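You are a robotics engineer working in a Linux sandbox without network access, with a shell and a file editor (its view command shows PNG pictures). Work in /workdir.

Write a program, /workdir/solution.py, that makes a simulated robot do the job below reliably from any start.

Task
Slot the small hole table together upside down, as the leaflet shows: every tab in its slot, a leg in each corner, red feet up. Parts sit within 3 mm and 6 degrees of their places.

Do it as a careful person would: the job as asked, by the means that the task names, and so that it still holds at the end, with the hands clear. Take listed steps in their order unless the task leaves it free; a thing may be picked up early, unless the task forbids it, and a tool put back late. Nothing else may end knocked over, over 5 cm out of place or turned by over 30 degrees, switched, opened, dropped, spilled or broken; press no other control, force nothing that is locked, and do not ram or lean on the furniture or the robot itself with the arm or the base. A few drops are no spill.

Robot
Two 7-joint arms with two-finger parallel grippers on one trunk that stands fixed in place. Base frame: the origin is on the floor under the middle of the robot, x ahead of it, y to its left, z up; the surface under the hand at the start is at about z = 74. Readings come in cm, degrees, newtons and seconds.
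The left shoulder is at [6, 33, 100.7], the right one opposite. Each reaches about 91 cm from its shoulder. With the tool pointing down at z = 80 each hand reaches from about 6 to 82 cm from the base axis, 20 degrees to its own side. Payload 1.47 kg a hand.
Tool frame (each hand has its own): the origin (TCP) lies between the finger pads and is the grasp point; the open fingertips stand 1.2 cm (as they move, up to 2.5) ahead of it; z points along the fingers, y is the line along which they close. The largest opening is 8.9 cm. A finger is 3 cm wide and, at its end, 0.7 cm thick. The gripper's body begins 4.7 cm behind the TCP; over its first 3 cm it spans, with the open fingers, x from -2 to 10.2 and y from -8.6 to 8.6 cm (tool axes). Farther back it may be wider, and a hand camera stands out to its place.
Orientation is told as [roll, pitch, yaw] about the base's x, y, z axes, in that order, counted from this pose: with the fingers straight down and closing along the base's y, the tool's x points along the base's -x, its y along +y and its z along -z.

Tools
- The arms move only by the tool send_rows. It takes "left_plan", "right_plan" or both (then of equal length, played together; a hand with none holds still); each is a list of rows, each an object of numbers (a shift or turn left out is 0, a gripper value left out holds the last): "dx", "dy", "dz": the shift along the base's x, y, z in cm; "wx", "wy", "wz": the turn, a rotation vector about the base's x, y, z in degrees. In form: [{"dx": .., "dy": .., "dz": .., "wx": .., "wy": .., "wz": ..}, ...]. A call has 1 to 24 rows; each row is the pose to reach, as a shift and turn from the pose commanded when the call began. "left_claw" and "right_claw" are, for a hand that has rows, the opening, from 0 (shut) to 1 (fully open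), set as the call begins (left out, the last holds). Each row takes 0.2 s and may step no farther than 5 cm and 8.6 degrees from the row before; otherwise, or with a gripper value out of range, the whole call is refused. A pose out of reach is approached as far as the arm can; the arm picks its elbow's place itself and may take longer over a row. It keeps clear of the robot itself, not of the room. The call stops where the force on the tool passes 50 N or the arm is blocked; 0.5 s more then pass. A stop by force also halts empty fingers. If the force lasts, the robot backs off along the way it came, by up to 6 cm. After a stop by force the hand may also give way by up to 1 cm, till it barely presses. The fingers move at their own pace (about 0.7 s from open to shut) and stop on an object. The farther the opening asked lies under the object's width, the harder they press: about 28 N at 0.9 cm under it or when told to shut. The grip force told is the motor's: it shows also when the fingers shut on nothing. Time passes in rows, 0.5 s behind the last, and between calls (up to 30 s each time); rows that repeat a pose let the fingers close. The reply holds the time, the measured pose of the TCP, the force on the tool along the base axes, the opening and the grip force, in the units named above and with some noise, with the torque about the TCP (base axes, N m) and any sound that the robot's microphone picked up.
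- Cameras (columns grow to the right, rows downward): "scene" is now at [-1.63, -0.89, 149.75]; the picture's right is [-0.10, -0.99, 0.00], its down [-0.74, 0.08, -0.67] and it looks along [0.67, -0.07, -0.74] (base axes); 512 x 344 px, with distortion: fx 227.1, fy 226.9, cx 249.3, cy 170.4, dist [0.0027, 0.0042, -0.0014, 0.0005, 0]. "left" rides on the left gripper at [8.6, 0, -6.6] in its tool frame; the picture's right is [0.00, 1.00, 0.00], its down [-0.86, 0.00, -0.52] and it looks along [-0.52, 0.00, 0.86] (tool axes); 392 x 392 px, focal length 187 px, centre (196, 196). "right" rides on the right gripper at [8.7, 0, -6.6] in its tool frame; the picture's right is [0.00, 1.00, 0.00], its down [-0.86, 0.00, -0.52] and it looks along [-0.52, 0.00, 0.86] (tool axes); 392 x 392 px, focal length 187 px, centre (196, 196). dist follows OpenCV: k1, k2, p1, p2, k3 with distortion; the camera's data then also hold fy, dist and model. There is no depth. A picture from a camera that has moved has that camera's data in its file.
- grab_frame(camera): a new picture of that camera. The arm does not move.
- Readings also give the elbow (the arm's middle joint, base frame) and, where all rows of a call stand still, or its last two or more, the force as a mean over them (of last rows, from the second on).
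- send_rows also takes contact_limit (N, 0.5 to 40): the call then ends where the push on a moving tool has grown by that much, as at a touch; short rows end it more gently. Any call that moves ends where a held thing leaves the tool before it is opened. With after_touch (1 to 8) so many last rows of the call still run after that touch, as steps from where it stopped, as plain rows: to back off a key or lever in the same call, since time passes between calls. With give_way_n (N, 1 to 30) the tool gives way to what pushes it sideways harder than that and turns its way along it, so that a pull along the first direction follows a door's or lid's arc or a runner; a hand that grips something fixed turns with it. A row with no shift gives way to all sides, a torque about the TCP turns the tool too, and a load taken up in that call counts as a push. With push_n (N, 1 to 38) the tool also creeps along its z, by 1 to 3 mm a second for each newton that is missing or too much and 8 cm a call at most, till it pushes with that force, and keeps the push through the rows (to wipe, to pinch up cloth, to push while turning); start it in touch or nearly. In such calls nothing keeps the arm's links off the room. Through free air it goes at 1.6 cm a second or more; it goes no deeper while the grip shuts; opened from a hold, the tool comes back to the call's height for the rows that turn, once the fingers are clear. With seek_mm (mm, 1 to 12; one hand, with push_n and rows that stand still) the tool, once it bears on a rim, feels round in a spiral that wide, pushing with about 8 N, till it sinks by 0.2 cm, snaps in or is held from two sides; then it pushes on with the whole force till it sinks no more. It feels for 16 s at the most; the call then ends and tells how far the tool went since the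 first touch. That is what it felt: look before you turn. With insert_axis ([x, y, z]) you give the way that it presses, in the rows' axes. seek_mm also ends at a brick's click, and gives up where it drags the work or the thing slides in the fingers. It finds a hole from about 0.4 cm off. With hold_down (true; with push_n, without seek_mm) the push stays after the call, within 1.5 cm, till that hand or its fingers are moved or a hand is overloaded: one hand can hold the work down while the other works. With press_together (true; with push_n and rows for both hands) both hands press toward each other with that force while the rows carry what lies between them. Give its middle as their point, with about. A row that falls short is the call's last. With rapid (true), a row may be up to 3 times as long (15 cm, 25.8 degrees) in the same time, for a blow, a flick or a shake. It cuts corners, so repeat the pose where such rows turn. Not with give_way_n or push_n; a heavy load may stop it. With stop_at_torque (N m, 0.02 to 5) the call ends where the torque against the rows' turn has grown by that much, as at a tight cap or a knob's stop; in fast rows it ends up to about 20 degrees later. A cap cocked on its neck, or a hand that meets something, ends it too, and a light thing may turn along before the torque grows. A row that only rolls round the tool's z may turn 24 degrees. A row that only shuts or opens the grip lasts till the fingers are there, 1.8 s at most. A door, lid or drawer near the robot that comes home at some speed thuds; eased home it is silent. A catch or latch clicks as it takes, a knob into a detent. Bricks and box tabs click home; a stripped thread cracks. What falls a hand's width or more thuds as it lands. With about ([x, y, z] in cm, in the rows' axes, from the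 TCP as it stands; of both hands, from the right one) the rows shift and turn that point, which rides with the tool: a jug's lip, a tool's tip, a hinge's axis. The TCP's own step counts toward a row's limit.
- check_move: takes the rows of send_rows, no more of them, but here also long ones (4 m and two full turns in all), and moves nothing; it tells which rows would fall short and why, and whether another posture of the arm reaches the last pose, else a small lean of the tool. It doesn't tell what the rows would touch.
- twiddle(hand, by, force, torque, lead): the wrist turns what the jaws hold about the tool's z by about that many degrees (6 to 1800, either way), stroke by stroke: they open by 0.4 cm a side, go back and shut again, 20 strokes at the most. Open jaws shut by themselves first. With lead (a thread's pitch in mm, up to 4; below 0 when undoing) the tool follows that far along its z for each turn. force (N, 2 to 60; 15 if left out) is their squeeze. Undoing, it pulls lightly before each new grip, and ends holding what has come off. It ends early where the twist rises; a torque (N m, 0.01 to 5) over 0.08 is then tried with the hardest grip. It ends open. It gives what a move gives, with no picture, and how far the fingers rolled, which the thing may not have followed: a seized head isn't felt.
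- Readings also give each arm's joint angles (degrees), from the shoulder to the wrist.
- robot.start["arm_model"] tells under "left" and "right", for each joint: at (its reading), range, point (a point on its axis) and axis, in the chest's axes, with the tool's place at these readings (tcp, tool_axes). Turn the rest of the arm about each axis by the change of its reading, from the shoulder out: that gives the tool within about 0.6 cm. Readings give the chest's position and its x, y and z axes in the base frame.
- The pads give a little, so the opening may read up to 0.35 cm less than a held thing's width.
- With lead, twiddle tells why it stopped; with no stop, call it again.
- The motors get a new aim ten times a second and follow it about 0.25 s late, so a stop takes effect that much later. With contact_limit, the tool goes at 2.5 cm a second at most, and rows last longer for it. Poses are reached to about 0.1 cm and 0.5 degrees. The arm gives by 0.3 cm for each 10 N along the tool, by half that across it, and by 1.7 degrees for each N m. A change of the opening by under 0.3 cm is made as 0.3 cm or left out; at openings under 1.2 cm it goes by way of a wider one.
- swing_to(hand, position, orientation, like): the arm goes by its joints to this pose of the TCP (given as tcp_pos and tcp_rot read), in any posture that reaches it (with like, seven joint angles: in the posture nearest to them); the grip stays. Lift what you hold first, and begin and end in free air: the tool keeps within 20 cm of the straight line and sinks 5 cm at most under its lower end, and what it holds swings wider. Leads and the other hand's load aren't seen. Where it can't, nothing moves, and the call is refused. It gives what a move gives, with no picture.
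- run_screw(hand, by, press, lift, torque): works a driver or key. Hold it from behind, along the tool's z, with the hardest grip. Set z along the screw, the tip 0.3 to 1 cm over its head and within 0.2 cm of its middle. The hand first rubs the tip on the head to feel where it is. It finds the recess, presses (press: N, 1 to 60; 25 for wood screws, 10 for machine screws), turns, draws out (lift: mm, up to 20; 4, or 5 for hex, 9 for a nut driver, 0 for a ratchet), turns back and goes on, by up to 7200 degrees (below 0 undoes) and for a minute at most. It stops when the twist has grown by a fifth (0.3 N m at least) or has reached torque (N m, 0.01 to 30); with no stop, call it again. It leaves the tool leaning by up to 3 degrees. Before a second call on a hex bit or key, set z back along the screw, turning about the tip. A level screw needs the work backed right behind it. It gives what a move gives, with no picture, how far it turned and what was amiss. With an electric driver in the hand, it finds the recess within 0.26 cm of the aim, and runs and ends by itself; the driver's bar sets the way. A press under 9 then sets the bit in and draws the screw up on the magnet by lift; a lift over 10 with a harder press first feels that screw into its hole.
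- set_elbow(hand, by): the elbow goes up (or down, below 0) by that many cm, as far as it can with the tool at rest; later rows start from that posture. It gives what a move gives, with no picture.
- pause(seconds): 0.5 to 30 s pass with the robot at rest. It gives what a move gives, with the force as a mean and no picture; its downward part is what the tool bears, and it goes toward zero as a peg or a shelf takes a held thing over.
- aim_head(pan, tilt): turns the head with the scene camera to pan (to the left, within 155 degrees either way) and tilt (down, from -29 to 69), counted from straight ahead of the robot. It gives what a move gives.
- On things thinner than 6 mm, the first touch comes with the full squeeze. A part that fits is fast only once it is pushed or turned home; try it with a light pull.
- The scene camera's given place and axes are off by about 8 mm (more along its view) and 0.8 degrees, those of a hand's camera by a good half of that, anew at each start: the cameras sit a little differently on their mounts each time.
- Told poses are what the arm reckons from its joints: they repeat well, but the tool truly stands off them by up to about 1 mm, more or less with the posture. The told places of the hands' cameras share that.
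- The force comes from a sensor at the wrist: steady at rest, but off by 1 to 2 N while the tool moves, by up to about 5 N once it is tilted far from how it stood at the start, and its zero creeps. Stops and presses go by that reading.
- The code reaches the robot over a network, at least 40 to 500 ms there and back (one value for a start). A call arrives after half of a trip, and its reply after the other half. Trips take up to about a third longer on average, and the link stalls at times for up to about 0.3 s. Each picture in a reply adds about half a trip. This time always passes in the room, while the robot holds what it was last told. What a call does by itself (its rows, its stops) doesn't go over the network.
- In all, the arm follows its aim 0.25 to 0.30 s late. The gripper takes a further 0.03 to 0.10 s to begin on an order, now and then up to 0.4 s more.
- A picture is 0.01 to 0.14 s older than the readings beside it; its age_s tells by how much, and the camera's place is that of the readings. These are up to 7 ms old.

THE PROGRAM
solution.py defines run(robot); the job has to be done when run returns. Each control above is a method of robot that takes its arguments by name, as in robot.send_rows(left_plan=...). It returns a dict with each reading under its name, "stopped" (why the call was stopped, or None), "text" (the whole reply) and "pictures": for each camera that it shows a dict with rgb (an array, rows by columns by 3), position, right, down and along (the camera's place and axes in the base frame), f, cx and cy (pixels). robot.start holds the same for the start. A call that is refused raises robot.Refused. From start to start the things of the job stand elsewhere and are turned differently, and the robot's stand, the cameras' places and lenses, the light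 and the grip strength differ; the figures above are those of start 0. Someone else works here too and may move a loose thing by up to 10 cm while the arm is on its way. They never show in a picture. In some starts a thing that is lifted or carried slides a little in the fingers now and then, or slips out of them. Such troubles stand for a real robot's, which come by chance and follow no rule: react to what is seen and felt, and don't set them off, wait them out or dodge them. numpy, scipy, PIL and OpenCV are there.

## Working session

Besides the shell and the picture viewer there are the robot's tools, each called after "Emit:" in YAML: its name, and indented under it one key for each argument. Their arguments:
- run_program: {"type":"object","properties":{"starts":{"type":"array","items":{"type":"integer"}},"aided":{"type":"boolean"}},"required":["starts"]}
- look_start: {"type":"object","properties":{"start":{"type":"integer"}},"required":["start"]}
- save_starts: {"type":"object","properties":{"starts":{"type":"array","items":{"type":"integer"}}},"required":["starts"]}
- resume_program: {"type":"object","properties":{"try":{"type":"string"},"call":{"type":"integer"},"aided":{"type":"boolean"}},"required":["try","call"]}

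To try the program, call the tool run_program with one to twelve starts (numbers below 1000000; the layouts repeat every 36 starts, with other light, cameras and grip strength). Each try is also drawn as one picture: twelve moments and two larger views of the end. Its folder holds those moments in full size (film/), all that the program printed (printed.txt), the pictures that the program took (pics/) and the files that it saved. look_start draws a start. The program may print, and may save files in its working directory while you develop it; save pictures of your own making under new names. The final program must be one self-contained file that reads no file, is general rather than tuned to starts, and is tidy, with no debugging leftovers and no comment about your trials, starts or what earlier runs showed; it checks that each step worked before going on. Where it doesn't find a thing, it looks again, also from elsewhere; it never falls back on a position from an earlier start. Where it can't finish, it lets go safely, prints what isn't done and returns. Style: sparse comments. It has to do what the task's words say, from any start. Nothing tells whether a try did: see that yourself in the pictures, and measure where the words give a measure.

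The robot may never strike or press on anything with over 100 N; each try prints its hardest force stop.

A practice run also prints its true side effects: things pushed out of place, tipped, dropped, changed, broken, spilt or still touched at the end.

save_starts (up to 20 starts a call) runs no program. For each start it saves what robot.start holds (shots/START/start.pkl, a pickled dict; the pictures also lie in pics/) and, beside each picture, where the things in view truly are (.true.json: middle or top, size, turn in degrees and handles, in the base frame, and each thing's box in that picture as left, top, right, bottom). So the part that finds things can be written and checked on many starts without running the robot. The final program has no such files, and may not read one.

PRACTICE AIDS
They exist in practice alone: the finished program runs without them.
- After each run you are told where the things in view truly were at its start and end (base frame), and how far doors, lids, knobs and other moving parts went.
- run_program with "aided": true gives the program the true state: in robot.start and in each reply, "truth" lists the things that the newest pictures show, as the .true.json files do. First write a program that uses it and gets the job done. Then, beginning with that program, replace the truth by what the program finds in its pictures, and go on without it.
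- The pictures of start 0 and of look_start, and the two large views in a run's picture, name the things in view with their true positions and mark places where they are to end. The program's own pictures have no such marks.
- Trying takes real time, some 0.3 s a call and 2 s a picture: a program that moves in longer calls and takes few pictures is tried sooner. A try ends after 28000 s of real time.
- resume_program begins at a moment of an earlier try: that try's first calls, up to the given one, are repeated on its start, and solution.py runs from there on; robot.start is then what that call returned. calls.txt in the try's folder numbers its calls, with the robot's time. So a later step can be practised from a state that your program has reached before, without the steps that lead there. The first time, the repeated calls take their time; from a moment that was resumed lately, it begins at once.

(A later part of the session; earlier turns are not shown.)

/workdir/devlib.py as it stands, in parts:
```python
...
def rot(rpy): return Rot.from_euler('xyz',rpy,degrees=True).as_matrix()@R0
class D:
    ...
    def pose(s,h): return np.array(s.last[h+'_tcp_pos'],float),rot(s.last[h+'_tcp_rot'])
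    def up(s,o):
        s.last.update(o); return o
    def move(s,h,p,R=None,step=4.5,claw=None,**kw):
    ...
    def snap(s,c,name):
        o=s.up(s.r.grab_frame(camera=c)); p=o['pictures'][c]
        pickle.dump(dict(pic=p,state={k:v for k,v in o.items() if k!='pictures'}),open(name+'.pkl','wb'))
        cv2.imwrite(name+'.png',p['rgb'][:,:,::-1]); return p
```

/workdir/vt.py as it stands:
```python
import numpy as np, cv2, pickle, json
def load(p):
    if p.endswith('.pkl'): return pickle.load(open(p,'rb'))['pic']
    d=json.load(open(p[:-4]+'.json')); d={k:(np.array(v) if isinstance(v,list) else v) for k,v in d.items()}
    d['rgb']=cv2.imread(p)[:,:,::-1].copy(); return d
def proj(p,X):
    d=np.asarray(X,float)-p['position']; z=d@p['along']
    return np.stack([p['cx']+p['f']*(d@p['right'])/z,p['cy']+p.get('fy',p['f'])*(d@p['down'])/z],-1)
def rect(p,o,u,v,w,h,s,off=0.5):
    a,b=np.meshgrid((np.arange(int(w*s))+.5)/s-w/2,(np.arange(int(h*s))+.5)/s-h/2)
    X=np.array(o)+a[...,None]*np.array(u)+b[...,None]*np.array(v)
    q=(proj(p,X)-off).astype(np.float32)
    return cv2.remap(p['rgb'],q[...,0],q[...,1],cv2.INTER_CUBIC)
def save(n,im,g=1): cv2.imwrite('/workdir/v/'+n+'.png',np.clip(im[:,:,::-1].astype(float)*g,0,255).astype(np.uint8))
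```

```bash
cd /workdir; head -c 9000 runs/005_start15/printed.txt | cut -c1-330 | grep -v '^right_\|^chest\|^head\|^left_'; python3 -c "
from vt import *
ims=[load(f'runs/005_start15/{n}.pkl')['rgb'] for n in ['la_above','la_near','la_grip','lr_grip','lr_held','lr_side']]
save('a',cv2.resize(np.vstack([np.hstack(ims[:3]),np.hstack(ims[3:])]),None,fx=1.3,fy=1.3,interpolation=cv2.INTER_CUBIC),1.5)
"
```

```text
move right [ 45 -25 102] -> [45.02, -24.92, 101.97] [-0.2, 0.2, 0.0] [-0.1, 0.1, -0.1] 8.89 None []
    4.9 [52.02, 19.97, 98.03] [0.2, -0.1, 90.1] [0.3, 0.1, 0.3] [-0.03, 0.04, 0.0] 8.89 0.0 [25.9, 1.3, -10.2, 113.2, 0.2, 65.7, -74.3] [11.7, 31.29, 129.9]
clock: 4.9
    6.1 [51.99, 19.97, 97.99] [0.1, -0.1, 90.0] [-0.1, 0.0, 0.0] [-0.02, -0.02, -0.01] 8.89 0.1 [26.0, 1.2, -10.2, 113.3, 0.2, 65.6, -74.4] [11.61, 31.3, 129.9]
    7.2 [51.99, 19.97, 97.99] [0.1, -0.1, 90.0] [0.3, 0.1, 0.0] [-0.02, 0.05, -0.01] 8.89 0.1 [26.0, 1.3, -10.2, 113.3, 0.2, 65.6, -74.4] [11.61, 31.3, 129.9]
    8.4 [51.99, 19.97, 97.99] [0.1, -0.1, 90.0] [0.0, 0.2, 0.1] [-0.03, 0.01, -0.02] 8.89 0.1 [26.0, 1.3, -10.2, 113.3, 0.2, 65.6, -74.4] [11.61, 31.3, 129.9]
move left [58 17 90] -> [58.04, 17.06, 90.06] [0.0, 0.2, 90.0] [0.0, -0.1, -0.2] 8.89 None []
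    10.5 [58.04, 17.06, 90.06] [0.0, 0.2, 90.0] [0.0, -0.1, -0.2] [0.02, 0.0, 0.0] 8.89 0.1 [25.0, 17.9, -8.9, 105.5, 3.5, 56.8, -75.4] [19.0, 27.9, 127.01]
    11.7 [58.04, 17.06, 90.05] [0.0, 0.2, 90.0] [0.0, -0.1, -0.2] [0.0, 0.0, -0.01] 8.89 0.0 [25.0, 17.9, -8.9, 105.5, 3.5, 56.8, -75.5] [19.0, 27.9, 127.01]
    12.8 [58.04, 17.06, 90.06] [0.0, 0.2, 90.0] [0.1, 0.0, -0.2] [0.0, 0.01, 0.0] 8.89 0.1 [25.0, 17.9, -8.9, 105.5, 3.5, 56.8, -75.5] [19.0, 27.9, 127.01]
[57.95  8.38 96.76] [-1.e+00 -3.e-04  1.e-04] [-2.000e-04  8.583e-01  5.131e-01] [-2.000e-04  5.131e-01 -8.583e-01] 0.12
move left [56 14 86] -> [55.99, 13.93, 85.94] [0.2, 14.9, 130.0] [0.3, -0.1, 0.3] 8.89 None []
    15.9 [55.99, 13.93, 85.94] [0.2, 14.9, 130.0] [0.3, -0.1, 0.3] [0.02, 0.06, 0.0] 8.89 0.0 [27.5, 13.2, -8.5, 123.6, 18.6, 31.7, -45.4] [16.8, 28.31, 128.0]
    17.1 [56.0, 13.94, 85.95] [0.2, 14.9, 130.0] [0.5, 0.0, 0.3] [0.0, 0.07, -0.01] 8.89 0.0 [27.5, 13.2, -8.5, 123.6, 18.6, 31.7, -45.4] [16.8, 28.31, 128.0]
    18.3 [56.0, 13.94, 85.95] [0.2, 14.9, 130.0] [0.3, -0.1, 0.5] [0.04, 0.06, 0.0] 8.89 0.1 [27.5, 13.2, -8.5, 123.6, 18.6, 31.7, -45.4] [16.8, 28.31, 128.0]
[60.2   8.78 94.61] [-0.766  -0.6428  0.0036] [-0.6166  0.7364  0.2785] [-0.1816  0.2112 -0.9604] 0.107
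move left [58 17 90] -> [58.03, 16.97, 90.02] [-0.4, -0.1, -180.0] [0.2, 0.0, -0.1] 8.89 None []
    20.8 [58.03, 16.97, 90.02] [-0.4, -0.1, -180.0] [0.2, 0.0, -0.1] [-0.01, 0.03, -0.01] 8.89 0.1 [34.2, 18.9, -18.9, 105.1, 6.7, 57.3, 12.6] [18.71, 26.39, 126.81]
    22.0 [58.0, 16.97, 90.0] [-0.4, -0.1, 179.9] [0.0, 0.0, -0.2] [-0.01, 0.0, -0.01] 8.89 0.0 [34.2, 18.9, -18.9, 105.2, 6.7, 57.3, 12.5] [18.71, 26.39, 126.81]
    23.1 [58.01, 16.98, 89.99] [-0.4, -0.1, 179.9] [0.0, 0.1, -0.2] [-0.02, 0.0, 0.0] 8.89 0.0 [34.2, 18.9, -18.9, 105.2, 6.7, 57.3, 12.5] [18.71, 26.39, 126.81]
[66.59 16.87 96.62] [-4.0e-04 -1.0e+00 -6.9e-03] [-0.855  -0.0032  0.5185] [-0.5185  0.0061 -0.855 ] 0.111
move left [58 17 95] -> [57.94, 16.99, 95.02] [0.0, 25.2, 180.0] [0.5, -0.2, 0.2] 8.89 None []
    24.9 [57.94, 16.99, 95.02] [0.0, 25.2, 180.0] [0.5, -0.2, 0.2] [0.03, 0.08, 0.0] 8.89 0.0 [40.3, 1.4, -21.7, 127.3, -15.7, 28.3, 31.0] [11.5, 30.89, 129.91]
    26.1 [57.98, 17.01, 95.02] [-0.1, 25.1, 180.0] [0.5, -0.1, 0.2] [0.02, 0.07, -0.01] 8.89 0.1 [40.2, 1.5, -21.6, 127.1, -15.5, 28.4, 30.8] [11.59, 30.8, 129.91]
    27.2 [57.98, 17.01, 95.02] [-0.1, 25.1, 180.0] [0.6, -0.1, 0.2] [0.02, 0.09, 0.0] 8.89 0.0 [40.2, 1.5, -21.6, 127.1, -15.5, 28.4, 30.8] [11.59, 30.8, 129.91]
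[ 62.91  16.97 104.74] [ 8.e-04 -1.e+00 -3.e-04] [-9.945e-01 -9.000e-04  1.050e-01] [-1.050e-01  2.000e-04 -9.945e-01] 0.105
move left [58 19 88] -> [57.95, 19.13, 87.88] [-0.1, -9.9, -135.1] [0.0, 0.5, -0.2] 8.89 None []
    30.6 [57.95, 19.13, 87.88] [-0.1, -9.9, -135.1] [0.0, 0.5, -0.2] [-0.08, 0.01, 0.0] 8.89 0.0 [32.9, 23.9, -24.3, 101.8, 19.8, 63.5, 44.8] [20.82, 26.02, 125.57]
    31.7 [57.97, 19.14, 87.92] [0.0, -9.8, -135.1] [0.1, 0.4, 0.1] [-0.06, 0.02, 0.0] 8.89 0.0 [32.9, 23.8, -24.3, 101.8, 19.8, 63.5, 44.8] [20.82, 26.02, 125.57]
    32.9 [57.97, 19.14, 87.91] [0.0, -9.8, -135.1] [0.1, 0.5, 0.0] [-0.07, 0.02, 0.0] 8.89 0.1 [32.9, 23.8, -24.3, 101.8, 19.8, 63.5, 44.8] [20.82, 26.02, 125.57]
[64.72 25.9  93.  ] [ 7.069e-01 -7.074e-01 -4.000e-04] [-0.5332 -0.5332  0.6567] [-0.4647 -0.4641 -0.7541] 0.123
move left [58 17 90] -> [57.98, 16.84, 90.03] [0.2, -0.4, -89.8] [0.1, 0.3, -0.1] 8.89 None []
    35.8 [57.98, 16.84, 90.03] [0.2, -0.4, -89.8] [0.1, 0.3, -0.1] [-0.04, 0.02, 0.0] 8.89 0.0 [45.9, 20.4, -32.2, 105.5, 13.1, 57.4, 98.4] [17.99, 24.59, 126.59]
    37.0 [57.98, 16.85, 90.04] [0.2, -0.4, -89.8] [0.1, 0.2, 0.1] [-0.04, 0.01, -0.01] 8.89 0.0 [45.9, 20.4, -32.2, 105.5, 13.1, 57.4, 98.4] [17.99, 24.59, 126.59]
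    38.2 [57.98, 16.85, 90.04] [0.2, -0.4, -89.8] [0.1, 0.3, 0.0] [-0.04, 0.01, 0.0] 8.89 0.0 [45.9, 20.4, -32.2, 105.5, 13.1, 57.4, 98.4] [17.99, 24.59, 126.59]
[57.85 25.49 96.63] [1.     0.0033 0.0024] [ 0.0016 -0.8522  0.5231] [ 0.0037 -0.5231 -0.8522] 0.102
move left [58 17 84] -> [58.05, 17.02, 84.02] [0.1, 10.3, -70.0] [-0.3, -0.2, -0.6] 8.89 None []
    39.8 [58.05, 17.02, 84.02] [0.1, 10.3, -70.0] [-0.3, -0.2, -0.6] [0.03, -0.06, -0.01] 8.89 0.1 [49.8, 31.7, -35.0, 101.3, 11.0, 58.8, 121.7] [20.58, 20.4, 123.39]
    41.0 [58.05, 17.06, 84.02] [0.1, 10.2, -70.0] [-0.1, 0.0, -0.2] [0.01, -0.02, -0.01] 8.89 0.0 [49.7, 31.7, -35.0, 101.3, 11.1, 58.8, 121.6] [20.58, 20.4, 123.39]
    42.2 [58.06, 17.06, 84.01] [0.1, 10.2, -70.0] [-0.2, 0.1, -0.1] [-0.01, -0.03, -0.02] 8.89 0.2 [49.7, 31.7, -35.0, 101.3, 11.1, 58.8, 121.6] [20.58, 20.4, 123.39]
[55.48 23.91 92.11] [9.396e-01 3.421e-01 4.000e-04] [ 0.3195 -0.8778  0.357 ] [ 0.1225 -0.3353 -0.9341] 0.119
    43.3 [58.06, 17.06, 84.02] [0.1, 10.2, -70.0] [-0.1, -0.1, -0.3] [0.02, -0.01, -0.01] 8.89 0.0 [49.7, 31.7, -35.0, 101.3, 11.1, 58.8, 121.6] [20.58, 20.4, 123.39]
    44.2 [58.06, 17.06, 84.02] [0.1, 10.2, -70.0] [0.0, -0.2, -0.2] [0.02, -0.01, -0.01] 8.89 0.0 [49.7, 31.7, -35.0, 101.3, 11.1, 58.8, 121.6] [20.58, 20.4, 123.39]
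    45.1 [58.06, 17.06, 84.02] [0.1, 10.2, -69.5] [-0.2, -0.1, -0.1] [0.02, -0.03, -0.01] 8.89 0.0 [49.7, 31.8, -35.1, 101.2, 11.2, 58.9, 122.0] [20.6, 20.41, 123.29]
    46.0 [58.06, 17.06, 84.01] [0.1, 10.2, -69.5] [-0.1, -0.2, -0.2] [0.04, -0.01, -0.01] 8.89 0.0 [49.7, 31.8, -35.1, 101.2, 11.2, 58.9, 122.0] [20.6, 20.41, 123.29]
    46.9 [58.06, 17.06, 84.02] [0.1, 10.2, -69.5] [-0.1, -0.2, -0.3] [0.03, -0.02, -0.01] 8.89 0.1 [49.7, 31.8, -35.1, 101.2, 11.2, 58.9, 122.0] [20.6, 20.41, 123.29]
    47.8 [58.05, 17.05, 84.02] [0.1, 10.2, -70.1] [-0.1, -0.2, -0.2] [0.02, -0.01, -0.02] 8.89 0.0 [49.7, 31.7, -35.0, 101.3, 11.1, 58.8, 121.6] [20.6, 20.39, 123.39]
move left [58 17 92] -> [57.98, 17.03, 91.94] [0.1, 0.0, -179.9] [-0.1, -0.1, -0.3] 8.89 None []
move left [57.  32.4 92. ] -> [56.93, 32.32, 92.08] [0.1, 0.2, -179.9] [0.2, 0.0, 0.0] 2.18 None []
move left [57.  32.4 84. ] -> [57.09, 32.5, 84.09] [-0.4, -0.2, 179.8] [0.5, 0.0, 0.4] 2.18 None []
move left [57.  32.4 79.5] -> [56.91, 32.4, 79.4] [0.1, -0.2, -179.8] [0.2, -0.1, -0.1] 2.18 None []
    57.0 [56.91, 32.4, 79.4] [0.1, -0.2, -179.8] [0.2, -0.1, -0.1] [0.01, 0.03, -0.01] 2.18 0.0 [22.1, 23.8, -22.2, 118.7, 13.9, 40.1, -9.0] [21.79, 28.7, 125.51]
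    58.2 [56.9, 32.39, 79.4] [0.1, -0.2, -179.9] [-0.8, -0.3, 0.6] [-0.02, -0.15, -0.03] 0.39 26.1 [22.1, 23.8, -22.2, 118.7, 13.9, 40.1, -9.0] [21.8, 28.71, 125.6]
move left [57.  32.4 88. ] -> [57.08, 32.36, 88.04] [0.1, 0.2, -179.8] [0.2, 0.2, -0.6] 0.0 stopped in row 2 (left hand): the held thing left the tool; the commanded pose is now the measured one []
    61.4 [57.08, 32.37, 88.03] [0.1, 0.1, -179.8] [-0.1, 0.1, -0.1] [-0.01, -0.01, -0.01] 0.0 22.8 [23.8, 14.6, -24.6, 115.2, 7.8, 51.7, -4.8] [17.8, 30.2, 127.9]
move left [55 12 92] -> [55.07, 12.11, 92.03] [0.0, 0.1, -179.7] [0.4, 0.9, -0.2] 0.0 None []
move right [ 50 -10 100] -> [49.94, -10.2, 99.98] [0.0, -0.1, -20.0] [-0.2, 0.0, -0.1] 8.89 None []
    72.1 [52.02, -7.98, 98.04] [-0.1, -9.8, 89.8] [-0.2, 0.1, -0.2] [-0.01, -0.02, 0.0] 8.89 0.0 [32.7, 6.6, -8.0, 108.3, 11.1, 61.4, 110.0] [13.6, -29.02, 129.2]
move right [55.   -1.16 99.16] -> [54.99, -1.2, 99.2] [-0.1, -38.3, 90.3] [-0.2, 0.1, -0.6] 8.89 None []
move left [57.  32.4 88. ] -> [56.99, 32.33, 88.1] [0.1, 0.1, -179.9] [0.0, 0.0, -0.3] 0.0 None []
move left [57.  32.4 79.5] -> [57.08, 32.29, 81
```

View /workdir/v/a.png

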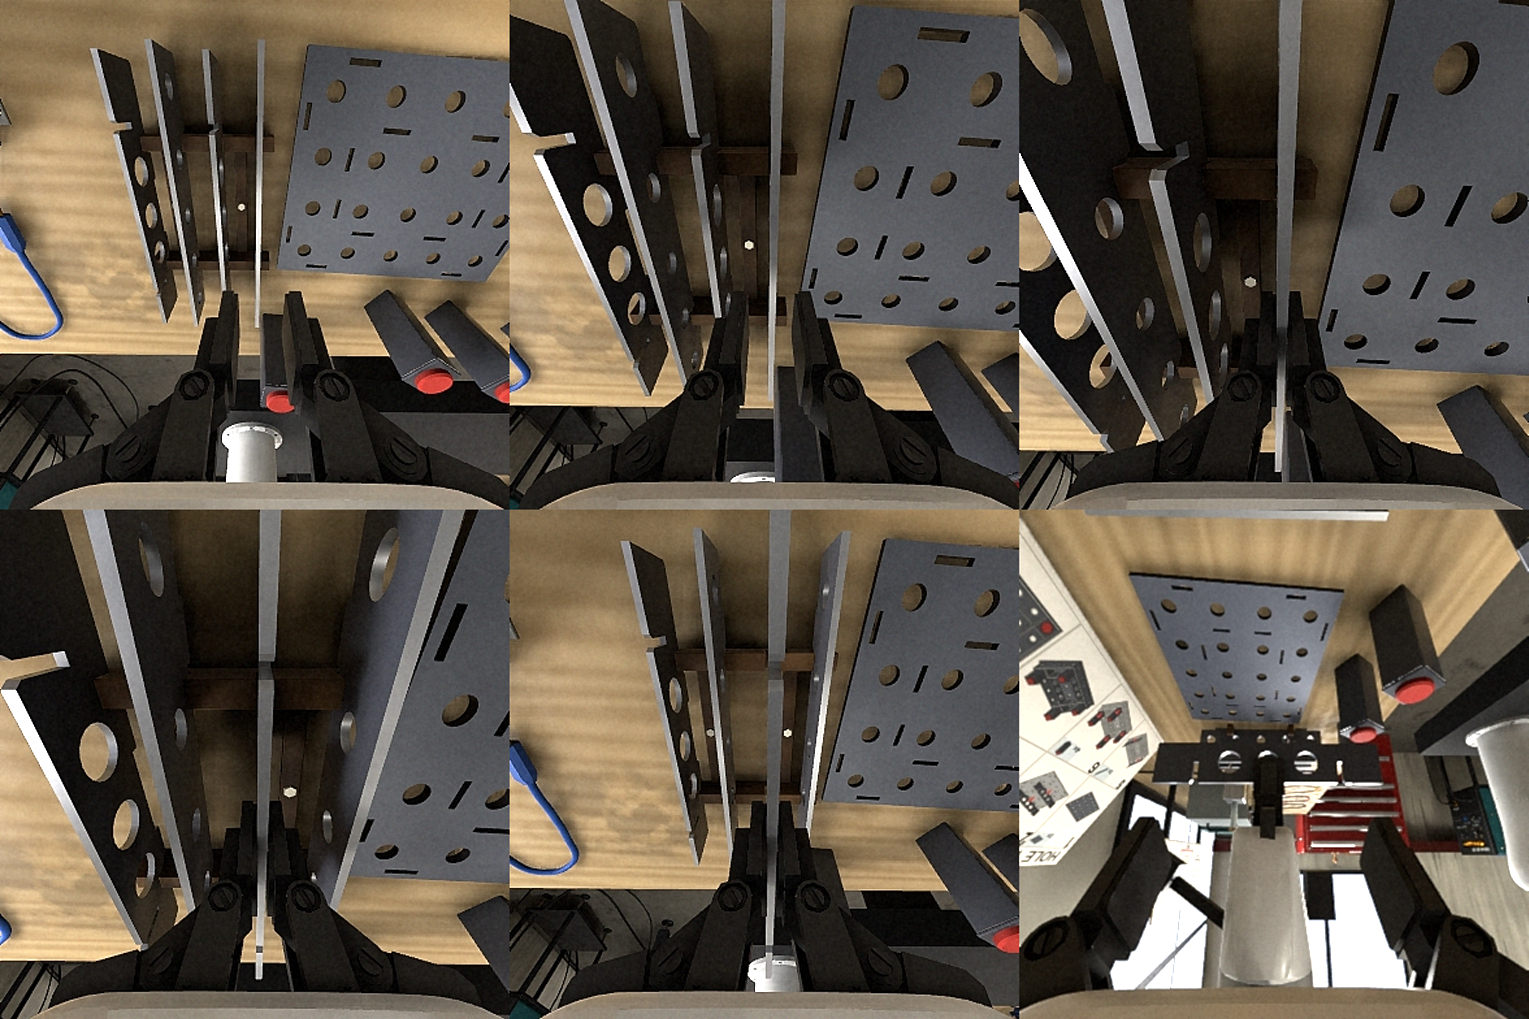

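```bash
cd /workdir; python3 -c "
from vt import *
p=load('runs/005_start15/lr_side.pkl')
a=rect(p,[55,12.05,89.5],[1,0,0],[0,0,-1],28,10,50)
q=load('runs/005_start15/lr_scene.pkl')['rgb']
save('a',a,1.5)
"; grep -n "" runs/005_start15/calls.txt | sed -n 42,56p | tr '\n' ';'
```

```text
42:42 52.9 s grab_frame;43:43 54.1 s send_rows;44:44 54.3 s grab_frame;45:45 57.0 s send_rows;46:46 58.2 s send_rows;47:47 58.4 s grab_frame;48:48 59.8 s send_rows;49:49 61.4 s pause;50:50 61.6 s grab_frame;51:51 63.4 s send_rows;52:52 65.8 s send_rows;53:53 72.1 s swing_to;54:54 73.6 s send_rows;55:55 73.8 s grab_frame;56:56 74.0 s grab_frame;
```

View /workdir/v/a.png

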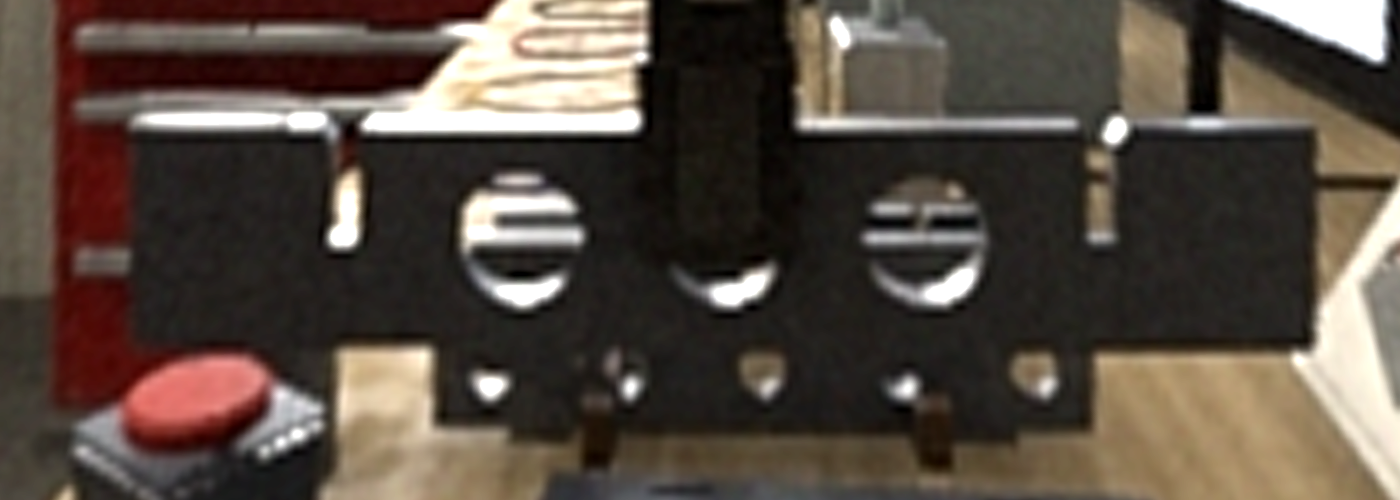

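```bash
cd /workdir; cat devlib.py > solution.py; cat >> solution.py <<'E'
def show(o,h): print('   ',o['clock'],o[h+'_tcp_pos'],o[h+'_tcp_rot'],o[h+'_contact_force'],o[h+'_torque'],o[h+'_grip_width'],o[h+'_grip_force'],o[h+'_joint angles'],o[h+'_elbow'])
def run(robot):
    d=D(robot)
    for h,g,sg,items in [('left','right',1,[('la',22.4),('lr',25.8)]),('right','left',-1,[('cr',-13.4),('sa',-16.8)])]:
        d.up(robot.swing_to(hand=g,position=[45,-sg*25,105],orientation=[0,0,sg*90]))
        d.up(robot.swing_to(hand=h,position=[52,sg*22,100],orientation=[0,0,180]))
        for name,y in items:
            d.move(h,[57,y,92],rot([0,0,180]),claw=0.25)
            for k in range(3):
                d.move(h,[57,y,84],claw=0.25)
                o=d.move(h,[57,y,79.5],rot([0,0,180]),contact_limit=8)
                o=d.up(robot.send_rows(**{h+'_plan':[{}],h+'_claw':0}))
                o=d.move(h,[57,y,81],step=0.3)
                if o['stopped']: continue
                o=d.move(h,[57,y,95],step=2); o=d.up(robot.pause(seconds=1)); show(o,h)
                if o[h+'_grip_width']>0.2: break
            R=Rot.from_euler('x',-sg*60,degrees=True).as_matrix()@rot([0,0,180])
            P=np.array([46,3,95.])
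            o=d.move(h,P,R); show(o,h)
            c=P+R[:,2]*3.5; n=np.array([0,-sg*0.5,0.866])
            for i,dx in enumerate([0,-5,5]):
                Rg=rot([0,0,sg*90]); eye=c+[dx,0,0]+n*(19 if i==0 else 15)+[0,-sg*4,0]
                Rg=Rot.from_euler('x',-sg*0,degrees=True).as_matrix()@Rg
                o=d.move(g,eye-Rg@[8.6,0,-6.6],Rg); d.snap(g,f'{name}_s{i}')
            d.move(g,[45,-sg*25,105])
            d.move(h,[57,y,95],rot([0,0,180]));d.move(h,[57,y,84],rot([0,0,180]));d.move(h,[57,y,79.5],rot([0,0,180]),contact_limit=8); d.up(robot.send_rows(**{h+'_plan':[{}],h+'_claw':0.25})); d.move(h,[57,y,95])
        d.move(h,[45,sg*25,105],claw=1)
E
```

```text
(no output)
```

Emit:
run_program:
  starts: [18]

```text
start 18: the program ran to its end; ended at 159 s after 86 calls; force stops 0; side effects: none; picture: runs/006_start18/film.png
truly, at the start (base frame, cm): slotted hole plate middle [57.3, 3.6, 74.3], turned 107.0 degrees; long rib middle [57.0, 32.6, 76.9], turned 0.0 degrees; long apron middle [57.0, 29.2, 76.9], turned 0.0 degrees; long rib middle [57.0, 25.8, 76.9], turned 0.0 degrees; long apron middle [57.0, 22.4, 76.9], turned 0.0 degrees; cross rib middle [57.0, -13.4, 76.9], turned 0.0 degrees; short apron middle [57.0, -16.8, 76.9], turned 0.0 degrees; cross rib middle [57.0, -20.2, 76.9], turned 0.0 degrees; short apron middle [57.0, -23.6, 76.9], turned 0.0 degrees; square tube leg middle [52.2, -30.9, 79.5], turned 61.0 degrees; square tube leg middle [73.4, -34.2, 79.5], turned -43.0 degrees; square tube leg middle [38.5, 6.5, 79.5], turned -89.0 degrees; square tube leg middle [39.4, -15.8, 79.5], turned 175.0 degrees; blue plug middle [54.7, 49.3, 74.8], turned -90.0 degrees
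truly, at the end (base frame, cm): slotted hole plate middle [57.3, 3.6, 74.3], turned 107.0 degrees; long rib middle [57.0, 32.6, 76.9], turned 0.0 degrees; long apron middle [57.0, 29.2, 76.9], turned 0.0 degrees; long rib middle [57.1, 25.9, 76.9], turned 0.0 degrees; long apron middle [57.0, 22.4, 76.9], turned 0.0 degrees; cross rib middle [57.0, -13.4, 76.9], turned 0.0 degrees; short apron middle [57.0, -16.8, 76.9], turned 0.0 degrees; cross rib middle [57.0, -20.2, 76.9], turned 0.0 degrees; short apron middle [57.0, -23.6, 76.9], turned 0.0 degrees; square tube leg middle [52.2, -30.9, 79.5], turned 61.0 degrees; square tube leg middle [73.4, -34.2, 79.5], turned -43.0 degrees; square tube leg middle [38.5, 6.5, 79.5], turned -89.0 degrees; square tube leg middle [39.4, -15.8, 79.5], turned 175.0 degrees; blue plug middle [54.7, 49.3, 74.8], turned -90.0 degrees; knurled nut middle [47.6, -53.0, 74.8], turned -90.0 degrees; pipe flange middle [55.4, -52.0, 74.9], turned -90.0 degrees
9.64] -> [51.06, 8.95, 99.57] [-0.3, 0.0, -90.3] [0.0, -0.3, 0.4] 8.88 None []
move left [ 45  25 105] -> [44.91, 24.93, 105.07] [-0.2, 0.0, -90.3] [0.1, -0.1, 0.3] 8.88 None []
move right [ 57.  -13.4  95. ] -> [57.05, -13.45, 95.0] [-0.3, -0.1, -179.8] [0.5, 0.5, -2.3] 0.41 None []
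move right [ 57.  -13.4  84. ] -> [56.94, -13.31, 84.03] [0.2, -0.2, -179.9] [0.6, 0.4, -2.3] 0.41 None []
move right [ 57.  -13.4  79.5] -> [56.98, -13.38, 79.54] [0.3, 0.1, -180.0] [0.8, 0.2, -1.2] 0.41 None []
move right [ 57.  -13.4  95. ] -> [56.92, -13.39, 94.94] [0.0, 0.2, 179.6] [0.6, 0.2, -0.3] 2.21 None []
move right [ 57.  -16.8  92. ] -> [57.01, -16.75, 92.12] [-0.1, 0.2, -179.8] [0.4, 0.4, 0.3] 2.21 None []
move right [ 57.  -16.8  84. ] -> [57.06, -16.81, 84.05] [-0.1, 0.0, -179.8] [0.7, 0.7, 0.5] 2.21 None []
move right [ 57.  -16.8  79.5] -> [57.0, -16.78, 79.42] [-0.1, 0.0, -179.8] [0.5, 0.6, 0.4] 2.21 None []
move right [ 57.  -16.8  81. ] -> [56.98, -16.9, 80.96] [-0.1, 0.0, -179.8] [0.7, 0.6, -2.4] 0.41 None []
move right [ 57.  -16.8  95. ] -> [57.04, -16.76, 95.05] [-0.1, 0.0, -179.8] [0.4, 0.6, -2.6] 0.41 None []
    133.0 [57.02, -16.75, 95.0] [-0.1, 0.0, -179.8] [0.2, 0.3, -2.2] [-0.05, 0.03, -0.01] 0.41 26.5 [-15.7, 16.2, 37.3, 103.0, -10.8, 64.3, 25.0] [18.58, -33.21, 127.68]
move right [46.  3. 95.] -> [45.96, 3.04, 95.0] [-59.5, -0.2, 180.0] [0.4, 0.6, -2.0] 0.41 None []
    135.5 [45.96, 3.04, 95.0] [-59.5, -0.2, 180.0] [0.4, 0.6, -2.0] [-0.14, 0.04, 0.06] 0.41 26.2 [-31.3, 9.3, 60.5, 129.6, 77.7, 43.8, -32.6] [14.59, -32.92, 129.19]
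move left [ 46.    10.93 103.1 ] -> [45.88, 11.03, 103.13] [0.2, 0.0, -90.2] [-0.2, -0.5, 0.7] 8.88 None []
move left [41.    8.93 99.64] -> [41.01, 9.0, 99.64] [0.1, 0.1, -89.6] [-0.4, 0.1, 0.7] 8.88 None []
move left [51.    8.93 99.64] -> [51.02, 8.79, 99.72] [-0.3, 0.1, -90.2] [-0.3, -0.5, 1.2] 8.88 None []
move left [ 45  25 105] -> [45.02, 24.99, 104.97] [-0.3, 0.1, -90.1] [0.1, -0.5, 1.0] 8.88 None []
move right [ 57.  -16.8  95. ] -> [56.95, -16.71, 94.97] [0.1, -0.1, 179.9] [0.5, 0.4, -2.4] 0.41 None []
move right [ 57.  -16.8  84. ] -> [57.08, -16.9, 83.99] [0.0, 0.1, 179.9] [0.2, 0.3, -2.5] 0.41 None []
move right [ 57.  -16.8  79.5] -> [56.87, -16.77, 79.46] [0.1, 0.0, 180.0] [0.3, 0.5, -2.6] 0.41 None []
move right [ 57.  -16.8  95. ] -> [56.94, -16.81, 94.96] [0.1, 0.0, 179.9] [0.5, 0.3, 0.0] 2.21 None []
move right [ 45 -25 105] -> [45.03, -24.94, 105.09] [0.1, 0.2, -179.9] [0.3, 0.6, 0.1] 8.88 None []
```

```bash
cd /workdir; grep -c left.the runs/006_start18/printed.txt; python3 -c "
from vt import *
from devlib import rot
rows=[]
for n,h in [('la','left'),('lr','left'),('cr','right'),('sa','right')]:
    d=pickle.load(open(f'runs/006_start18/{n}_s0.pkl','rb')); s=d['state']
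    R=rot(s[h+'_tcp_rot']);P=np.array(s[h+'_tcp_pos'])
    sg=np.sign(R[2,1])
    rows.append(rect(d['pic'],P+R[:,2]*2.6+R[:,1]*0.2*sg,R[:,0],R[:,2],27,6.6,50))
save('a',np.vstack(rows),1.5)
"
```

```text
0Traceback (most recent call last):
  File "<string>", line 7, in <module>
    R=rot(s[h+'_tcp_rot']);P=np.array(s[h+'_tcp_pos'])
          ~^^^^^^^^^^^^^^
KeyError: 'left_tcp_rot'
```

View /workdir/v/a.png

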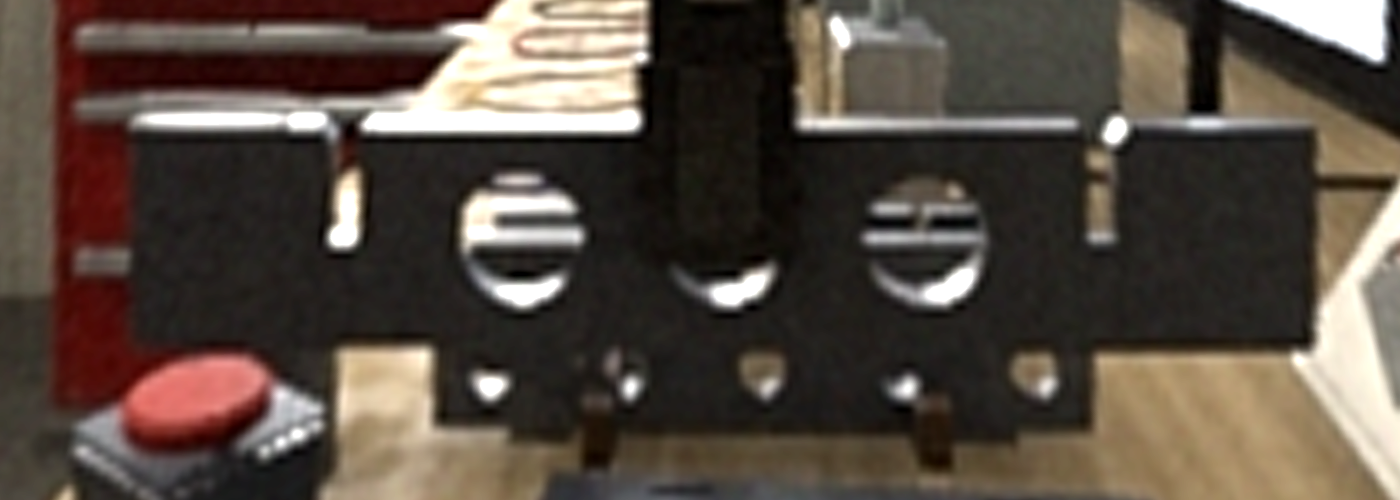

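```bash
cd /workdir; python3 -c "
from vt import *
from devlib import *
rows=[]
for n,sg in [('la',1),('lr',1),('cr',-1),('sa',-1)]:
    d=pickle.load(open(f'runs/006_start18/{n}_s0.pkl','rb')); print(d['state'])
    R=Rot.from_euler('x',-sg*60,degrees=True).as_matrix()@rot([0,0,180]);P=np.array([46,3,95.])
    sg=np.sign(R[2,1])
    rows.append(rect(d['pic'],P+R[:,2]*2.6+R[:,1]*0.2*sg,R[:,0],R[:,2],27,6.6,50))
save('a',np.vstack(rows),1.5)
"
```

```text
{'stopped': None, 'text': 'taken', 'taken': ''}
{'stopped': None, 'text': 'taken', 'taken': ''}
{'stopped': None, 'text': 'taken', 'taken': ''}
{'stopped': None, 'text': 'taken', 'taken': ''}
```

View /workdir/v/a.png

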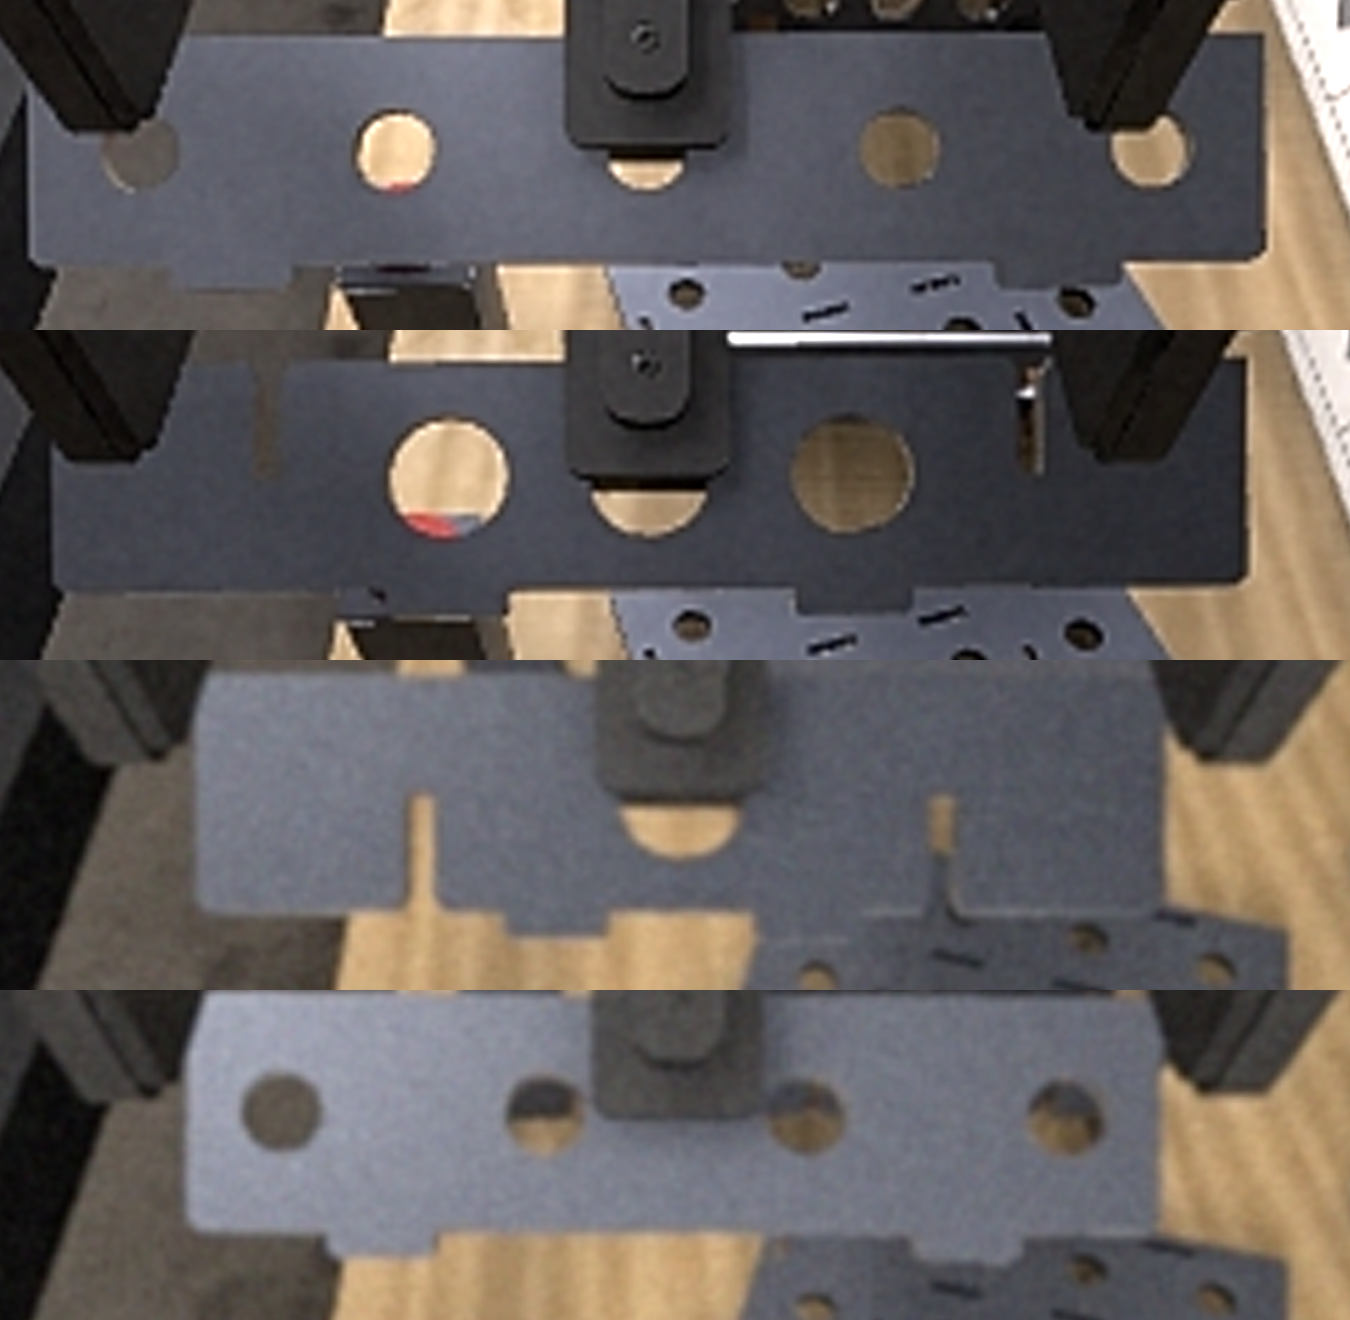

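```bash
cd /workdir; cat devlib.py > solution.py; cat >> solution.py <<'E'
K=('dx','dy','dz','wx','wy','wz')
def run(robot):
    d=D(robot); h='left'
    P=np.array([57,8,86.]); Rr=rot([0,0,90])
    d.up(robot.swing_to(hand=h,position=list(P),orientation=[0,0,90]))
    cmd=np.zeros(6); log=[]
    def go(rows,tag,**kw):
        nonlocal cmd
        o=d.up(robot.send_rows(left_plan=[dict(zip(K,map(float,np.array(r)-cmd))) for r in rows],**kw)); cmd=np.array(rows[-1],float)
        p,R=d.pose(h); m=np.r_[p-P,Rot.from_matrix(R@Rr.T).as_rotvec(degrees=True)]
        log.append((tag,cmd,m,o[h+'_joint angles'],o['clock']))
    for ax,st in [(0,.03),(1,.03),(5,.1)]:
        for v in list(range(1,12))+list(range(10,-6,-1))+[0]:
            c=np.zeros(6);c[ax]=v*st; go([c],f'ramp{ax}')
    rng=np.random.default_rng(0)
    for i in range(12):
        c=rng.normal(size=6)*[.2,.2,.2,.3,.3,.3]
        go([c+[0,0,3,0,0,0]],'up'); go([c+[0,0,3-k*.5,0,0,0] for k in range(7)],'down'); go([c]*10,'wait')
    for i in range(12):
        c=rng.normal(size=6)*[.2,.2,.2,.3,.3,.3]
        A=np.array([.4,.4,.4,1,1,1.2])
        go([c+A*(-1)**(k//2)*(1-k/24) for k in range(23)]+[c],'dither')
    for i in range(12):
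        c=rng.normal(size=6)*[.2,.2,.2,.3,.3,.3]
        A=np.array([1,1,1,2,2,3.])
        go([c+A],'away');go([c+A*(1-(k+1)/12) for k in range(12)],'slow')
    pickle.dump(log,open('log.pkl','wb'))
E
```

```text
(no output)
```

Emit:
run_program:
  starts: [18]

```text
start 18: the program ran to its end; ended at 287 s after 157 calls; force stops 0; side effects: none; picture: runs/007_start18/film.png
truly, at the start (base frame, cm): slotted hole plate middle [57.3, 3.6, 74.3], turned 107.0 degrees; long rib middle [57.0, 32.6, 76.9], turned 0.0 degrees; long apron middle [57.0, 29.2, 76.9], turned 0.0 degrees; long rib middle [57.0, 25.8, 76.9], turned 0.0 degrees; long apron middle [57.0, 22.4, 76.9], turned 0.0 degrees; cross rib middle [57.0, -13.4, 76.9], turned 0.0 degrees; short apron middle [57.0, -16.8, 76.9], turned 0.0 degrees; cross rib middle [57.0, -20.2, 76.9], turned 0.0 degrees; short apron middle [57.0, -23.6, 76.9], turned 0.0 degrees; square tube leg middle [52.2, -30.9, 79.5], turned 61.0 degrees; square tube leg middle [73.4, -34.2, 79.5], turned -43.0 degrees; square tube leg middle [38.5, 6.5, 79.5], turned -89.0 degrees; square tube leg middle [39.4, -15.8, 79.5], turned 175.0 degrees; blue plug middle [54.7, 49.3, 74.8], turned -90.0 degrees
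truly, at the end (base frame, cm): slotted hole plate middle [57.3, 3.6, 74.3], turned 107.0 degrees; long rib middle [57.0, 32.6, 76.9], turned 0.0 degrees; long apron middle [57.0, 29.2, 76.9], turned 0.0 degrees; long rib middle [57.0, 25.8, 76.9], turned 0.0 degrees; long apron middle [57.0, 22.4, 76.9], turned 0.0 degrees; cross rib middle [57.0, -13.4, 76.9], turned 0.0 degrees; short apron middle [57.0, -16.8, 76.9], turned 0.0 degrees; cross rib middle [57.0, -20.2, 76.9], turned 0.0 degrees; short apron middle [57.0, -23.6, 76.9], turned 0.0 degrees; square tube leg middle [52.2, -30.9, 79.5], turned 61.0 degrees; square tube leg middle [73.4, -34.2, 79.5], turned -43.0 degrees; square tube leg middle [38.5, 6.5, 79.5], turned -89.0 degrees; square tube leg middle [39.4, -15.8, 79.5], turned 175.0 degrees; leaflet middle [85.3, 10.7, 87.3], turned -92.0 degrees; blue plug middle [54.7, 49.3, 74.8], turned -90.0 degrees
```

```bash
cd /workdir; python3 -c "
import pickle,numpy as np,glob
np.set_printoptions(precision=2,suppress=True,linewidth=200)
L=pickle.load(open(sorted(glob.glob('runs/*/log.pkl'))[-1],'rb'))
for ax in (0,1,5):
    print(ax,' '.join(f'{c[ax]:.2f}:{m[ax]:.2f}' for t,c,m,q,k in L if t==f'ramp{ax}'))
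for tag in ['up','down','wait','dither','away','slow']:
    E=np.array([m-c for t,c,m,q,k in L if t==tag]); print(tag,E.mean(0),E.std(0))
for t,c,m,q,k in L:
    if t=='ramp1': print(c[1].round(2),m-c,q)
"
```

```text
0 0.03:0.01 0.06:0.01 0.09:0.10 0.12:0.10 0.15:0.10 0.18:0.20 0.21:0.21 0.24:0.21 0.27:0.21 0.30:0.32 0.33:0.32 0.30:0.32 0.27:0.32 0.24:0.26 0.21:0.24 0.18:0.24 0.15:0.13 0.12:0.13 0.09:0.13 0.06:0.03 0.03:0.03 0.00:0.03 -0.03:-0.08 -0.06:-0.08 -0.09:-0.08 -0.12:-0.08 -0.15:-0.17 0.00:-0.02
1 0.03:-0.01 0.06:0.11 0.09:0.10 0.12:0.10 0.15:0.10 0.18:0.22 0.21:0.20 0.24:0.20 0.27:0.30 0.30:0.28 0.33:0.28 0.30:0.28 0.27:0.28 0.24:0.28 0.21:0.18 0.18:0.20 0.15:0.20 0.12:0.07 0.09:0.09 0.06:0.09 0.03:0.09 0.00:-0.03 -0.03:-0.01 -0.06:-0.01 -0.09:-0.11 -0.12:-0.10 -0.15:-0.10 0.00:0.00
5 0.10:0.00 0.20:0.00 0.30:0.00 0.40:0.60 0.50:0.50 0.60:0.50 0.70:0.50 0.80:0.50 0.90:1.10 1.00:1.00 1.10:1.00 1.00:1.00 0.90:1.00 0.80:1.00 0.70:0.50 0.60:0.50 0.50:0.50 0.40:0.50 0.30:0.50 0.20:0.00 0.10:0.00 0.00:0.00 -0.10:0.00 -0.20:0.00 -0.30:-0.50 -0.40:-0.50 -0.50:-0.50 0.00:0.00
up [-0.02  0.02  0.   -0.04 -0.07 -0.07] [0.02 0.05 0.03 0.12 0.12 0.12]
down [ 0.02  0.03 -0.02 -0.03 -0.01 -0.06] [0.02 0.03 0.03 0.09 0.14 0.11]
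wait [ 0.01  0.02  0.01 -0.03 -0.04 -0.05] [0.02 0.02 0.03 0.09 0.13 0.1 ]
dither [-0.02 -0.    0.    0.06  0.06  0.  ] [0.02 0.03 0.03 0.12 0.16 0.13]
away [-0.01 -0.   -0.03  0.04  0.04 -0.12] [0.03 0.04 0.03 0.13 0.1  0.17]
slow [ 0.01 -0.02  0.02  0.04  0.06 -0.01] [0.02 0.03 0.03 0.13 0.15 0.16]
0.03 [-0.03 -0.04  0.01  0.    0.    0.  ] [51.1, 28.0, -28.9, 101.5, 16.2, 54.7, -74.4]
0.06 [-0.06  0.05  0.    0.    0.    0.  ] [51.0, 27.9, -29.0, 101.6, 16.2, 54.7, -74.5]
0.09 [-0.05  0.01  0.02  0.    0.    0.  ] [51.0, 27.9, -29.0, 101.6, 16.2, 54.7, -74.5]
0.12 [-0.05 -0.02  0.01  0.    0.    0.  ] [51.0, 27.9, -29.0, 101.6, 16.2, 54.7, -74.5]
0.15 [-0.05 -0.05  0.01  0.    0.    0.  ] [51.0, 27.9, -29.0, 101.6, 16.2, 54.7, -74.5]
0.18 [-0.04  0.04  0.01  0.    0.    0.1 ] [51.0, 27.8, -29.0, 101.8, 16.1, 54.6, -74.6]
0.21 [-0.04 -0.01  0.01  0.    0.    0.  ] [51.0, 27.8, -29.0, 101.7, 16.1, 54.6, -74.6]
0.24 [-0.04 -0.04  0.01  0.    0.    0.  ] [51.0, 27.8, -29.0, 101.7, 16.1, 54.6, -74.6]
0.27 [-0.05  0.03  0.01  0.    0.    0.1 ] [50.9, 27.7, -29.0, 101.9, 16.1, 54.6, -74.7]
0.3 [-0.05 -0.02  0.01  0.    0.    0.  ] [50.9, 27.7, -29.0, 101.9, 16.1, 54.6, -74.7]
0.33 [-0.05 -0.05  0.01  0.    0.    0.1 ] [50.9, 27.7, -29.0, 101.9, 16.1, 54.6, -74.7]
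0.3 [-0.05 -0.02  0.01  0.    0.    0.  ] [50.9, 27.7, -29.0, 101.9, 16.1, 54.6, -74.7]
0.27 [-0.05  0.01  0.01  0.    0.    0.  ] [50.9, 27.7, -29.0, 101.9, 16.1, 54.6, -74.7]
0.24 [-0.05  0.04  0.01  0.    0.    0.  ] [50.9, 27.7, -29.0, 101.9, 16.1, 54.6, -74.7]
0.21 [-0.04 -0.03  0.02  0.    0.    0.  ] [51.0, 27.8, -29.0, 101.7, 16.1, 54.6, -74.6]
0.18 [-0.04  0.02  0.01  0.    0.    0.  ] [51.0, 27.8, -29.0, 101.7, 16.1, 54.6, -74.6]
0.15 [-0.04  0.05  0.01  0.    0.    0.  ] [51.0, 27.8, -29.0, 101.7, 16.1, 54.6, -74.6]
0.12 [-0.04 -0.05  0.02  0.    0.    0.  ] [51.0, 27.9, -28.9, 101.6, 16.1, 54.7, -74.5]
0.09 [-0.04 -0.    0.01  0.    0.    0.  ] [51.0, 27.9, -28.9, 101.6, 16.1, 54.7, -74.5]
0.06 [-0.04  0.03  0.01  0.    0.    0.  ] [51.0, 27.9, -28.9, 101.6, 16.1, 54.7, -74.5]
0.03 [-0.04  0.06  0.02  0.    0.    0.  ] [51.0, 27.9, -28.9, 101.6, 16.1, 54.7, -74.5]
0.0 [-0.04 -0.03  0.02  0.    0.    0.  ] [51.0, 28.0, -28.9, 101.5, 16.1, 54.7, -74.4]
-0.03 [-0.04  0.02  0.02  0.    0.    0.  ] [51.0, 28.0, -28.9, 101.5, 16.1, 54.7, -74.4]
-0.06 [-0.04  0.05  0.02  0.    0.    0.  ] [51.0, 28.0, -28.9, 101.5, 16.1, 54.7, -74.4]
-0.09 [-0.02 -0.02  0.02  0.    0.    0.  ] [51.0, 28.0, -28.8, 101.3, 16.1, 54.8, -74.3]
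-0.12 [-0.01  0.02  0.02  0.    0.    0.  ] [51.0, 28.0, -28.8, 101.4, 16.1, 54.7, -74.3]
-0.15 [-0.01  0.05  0.02  0.    0.    0.  ] [51.0, 28.0, -28.8, 101.4, 16.1, 54.7, -74.3]
0.0 [-0.04  0.    0.01  0.    0.    0.1 ] [51.0, 27.9, -28.8, 101.5, 16.1, 54.7, -74.4]
```

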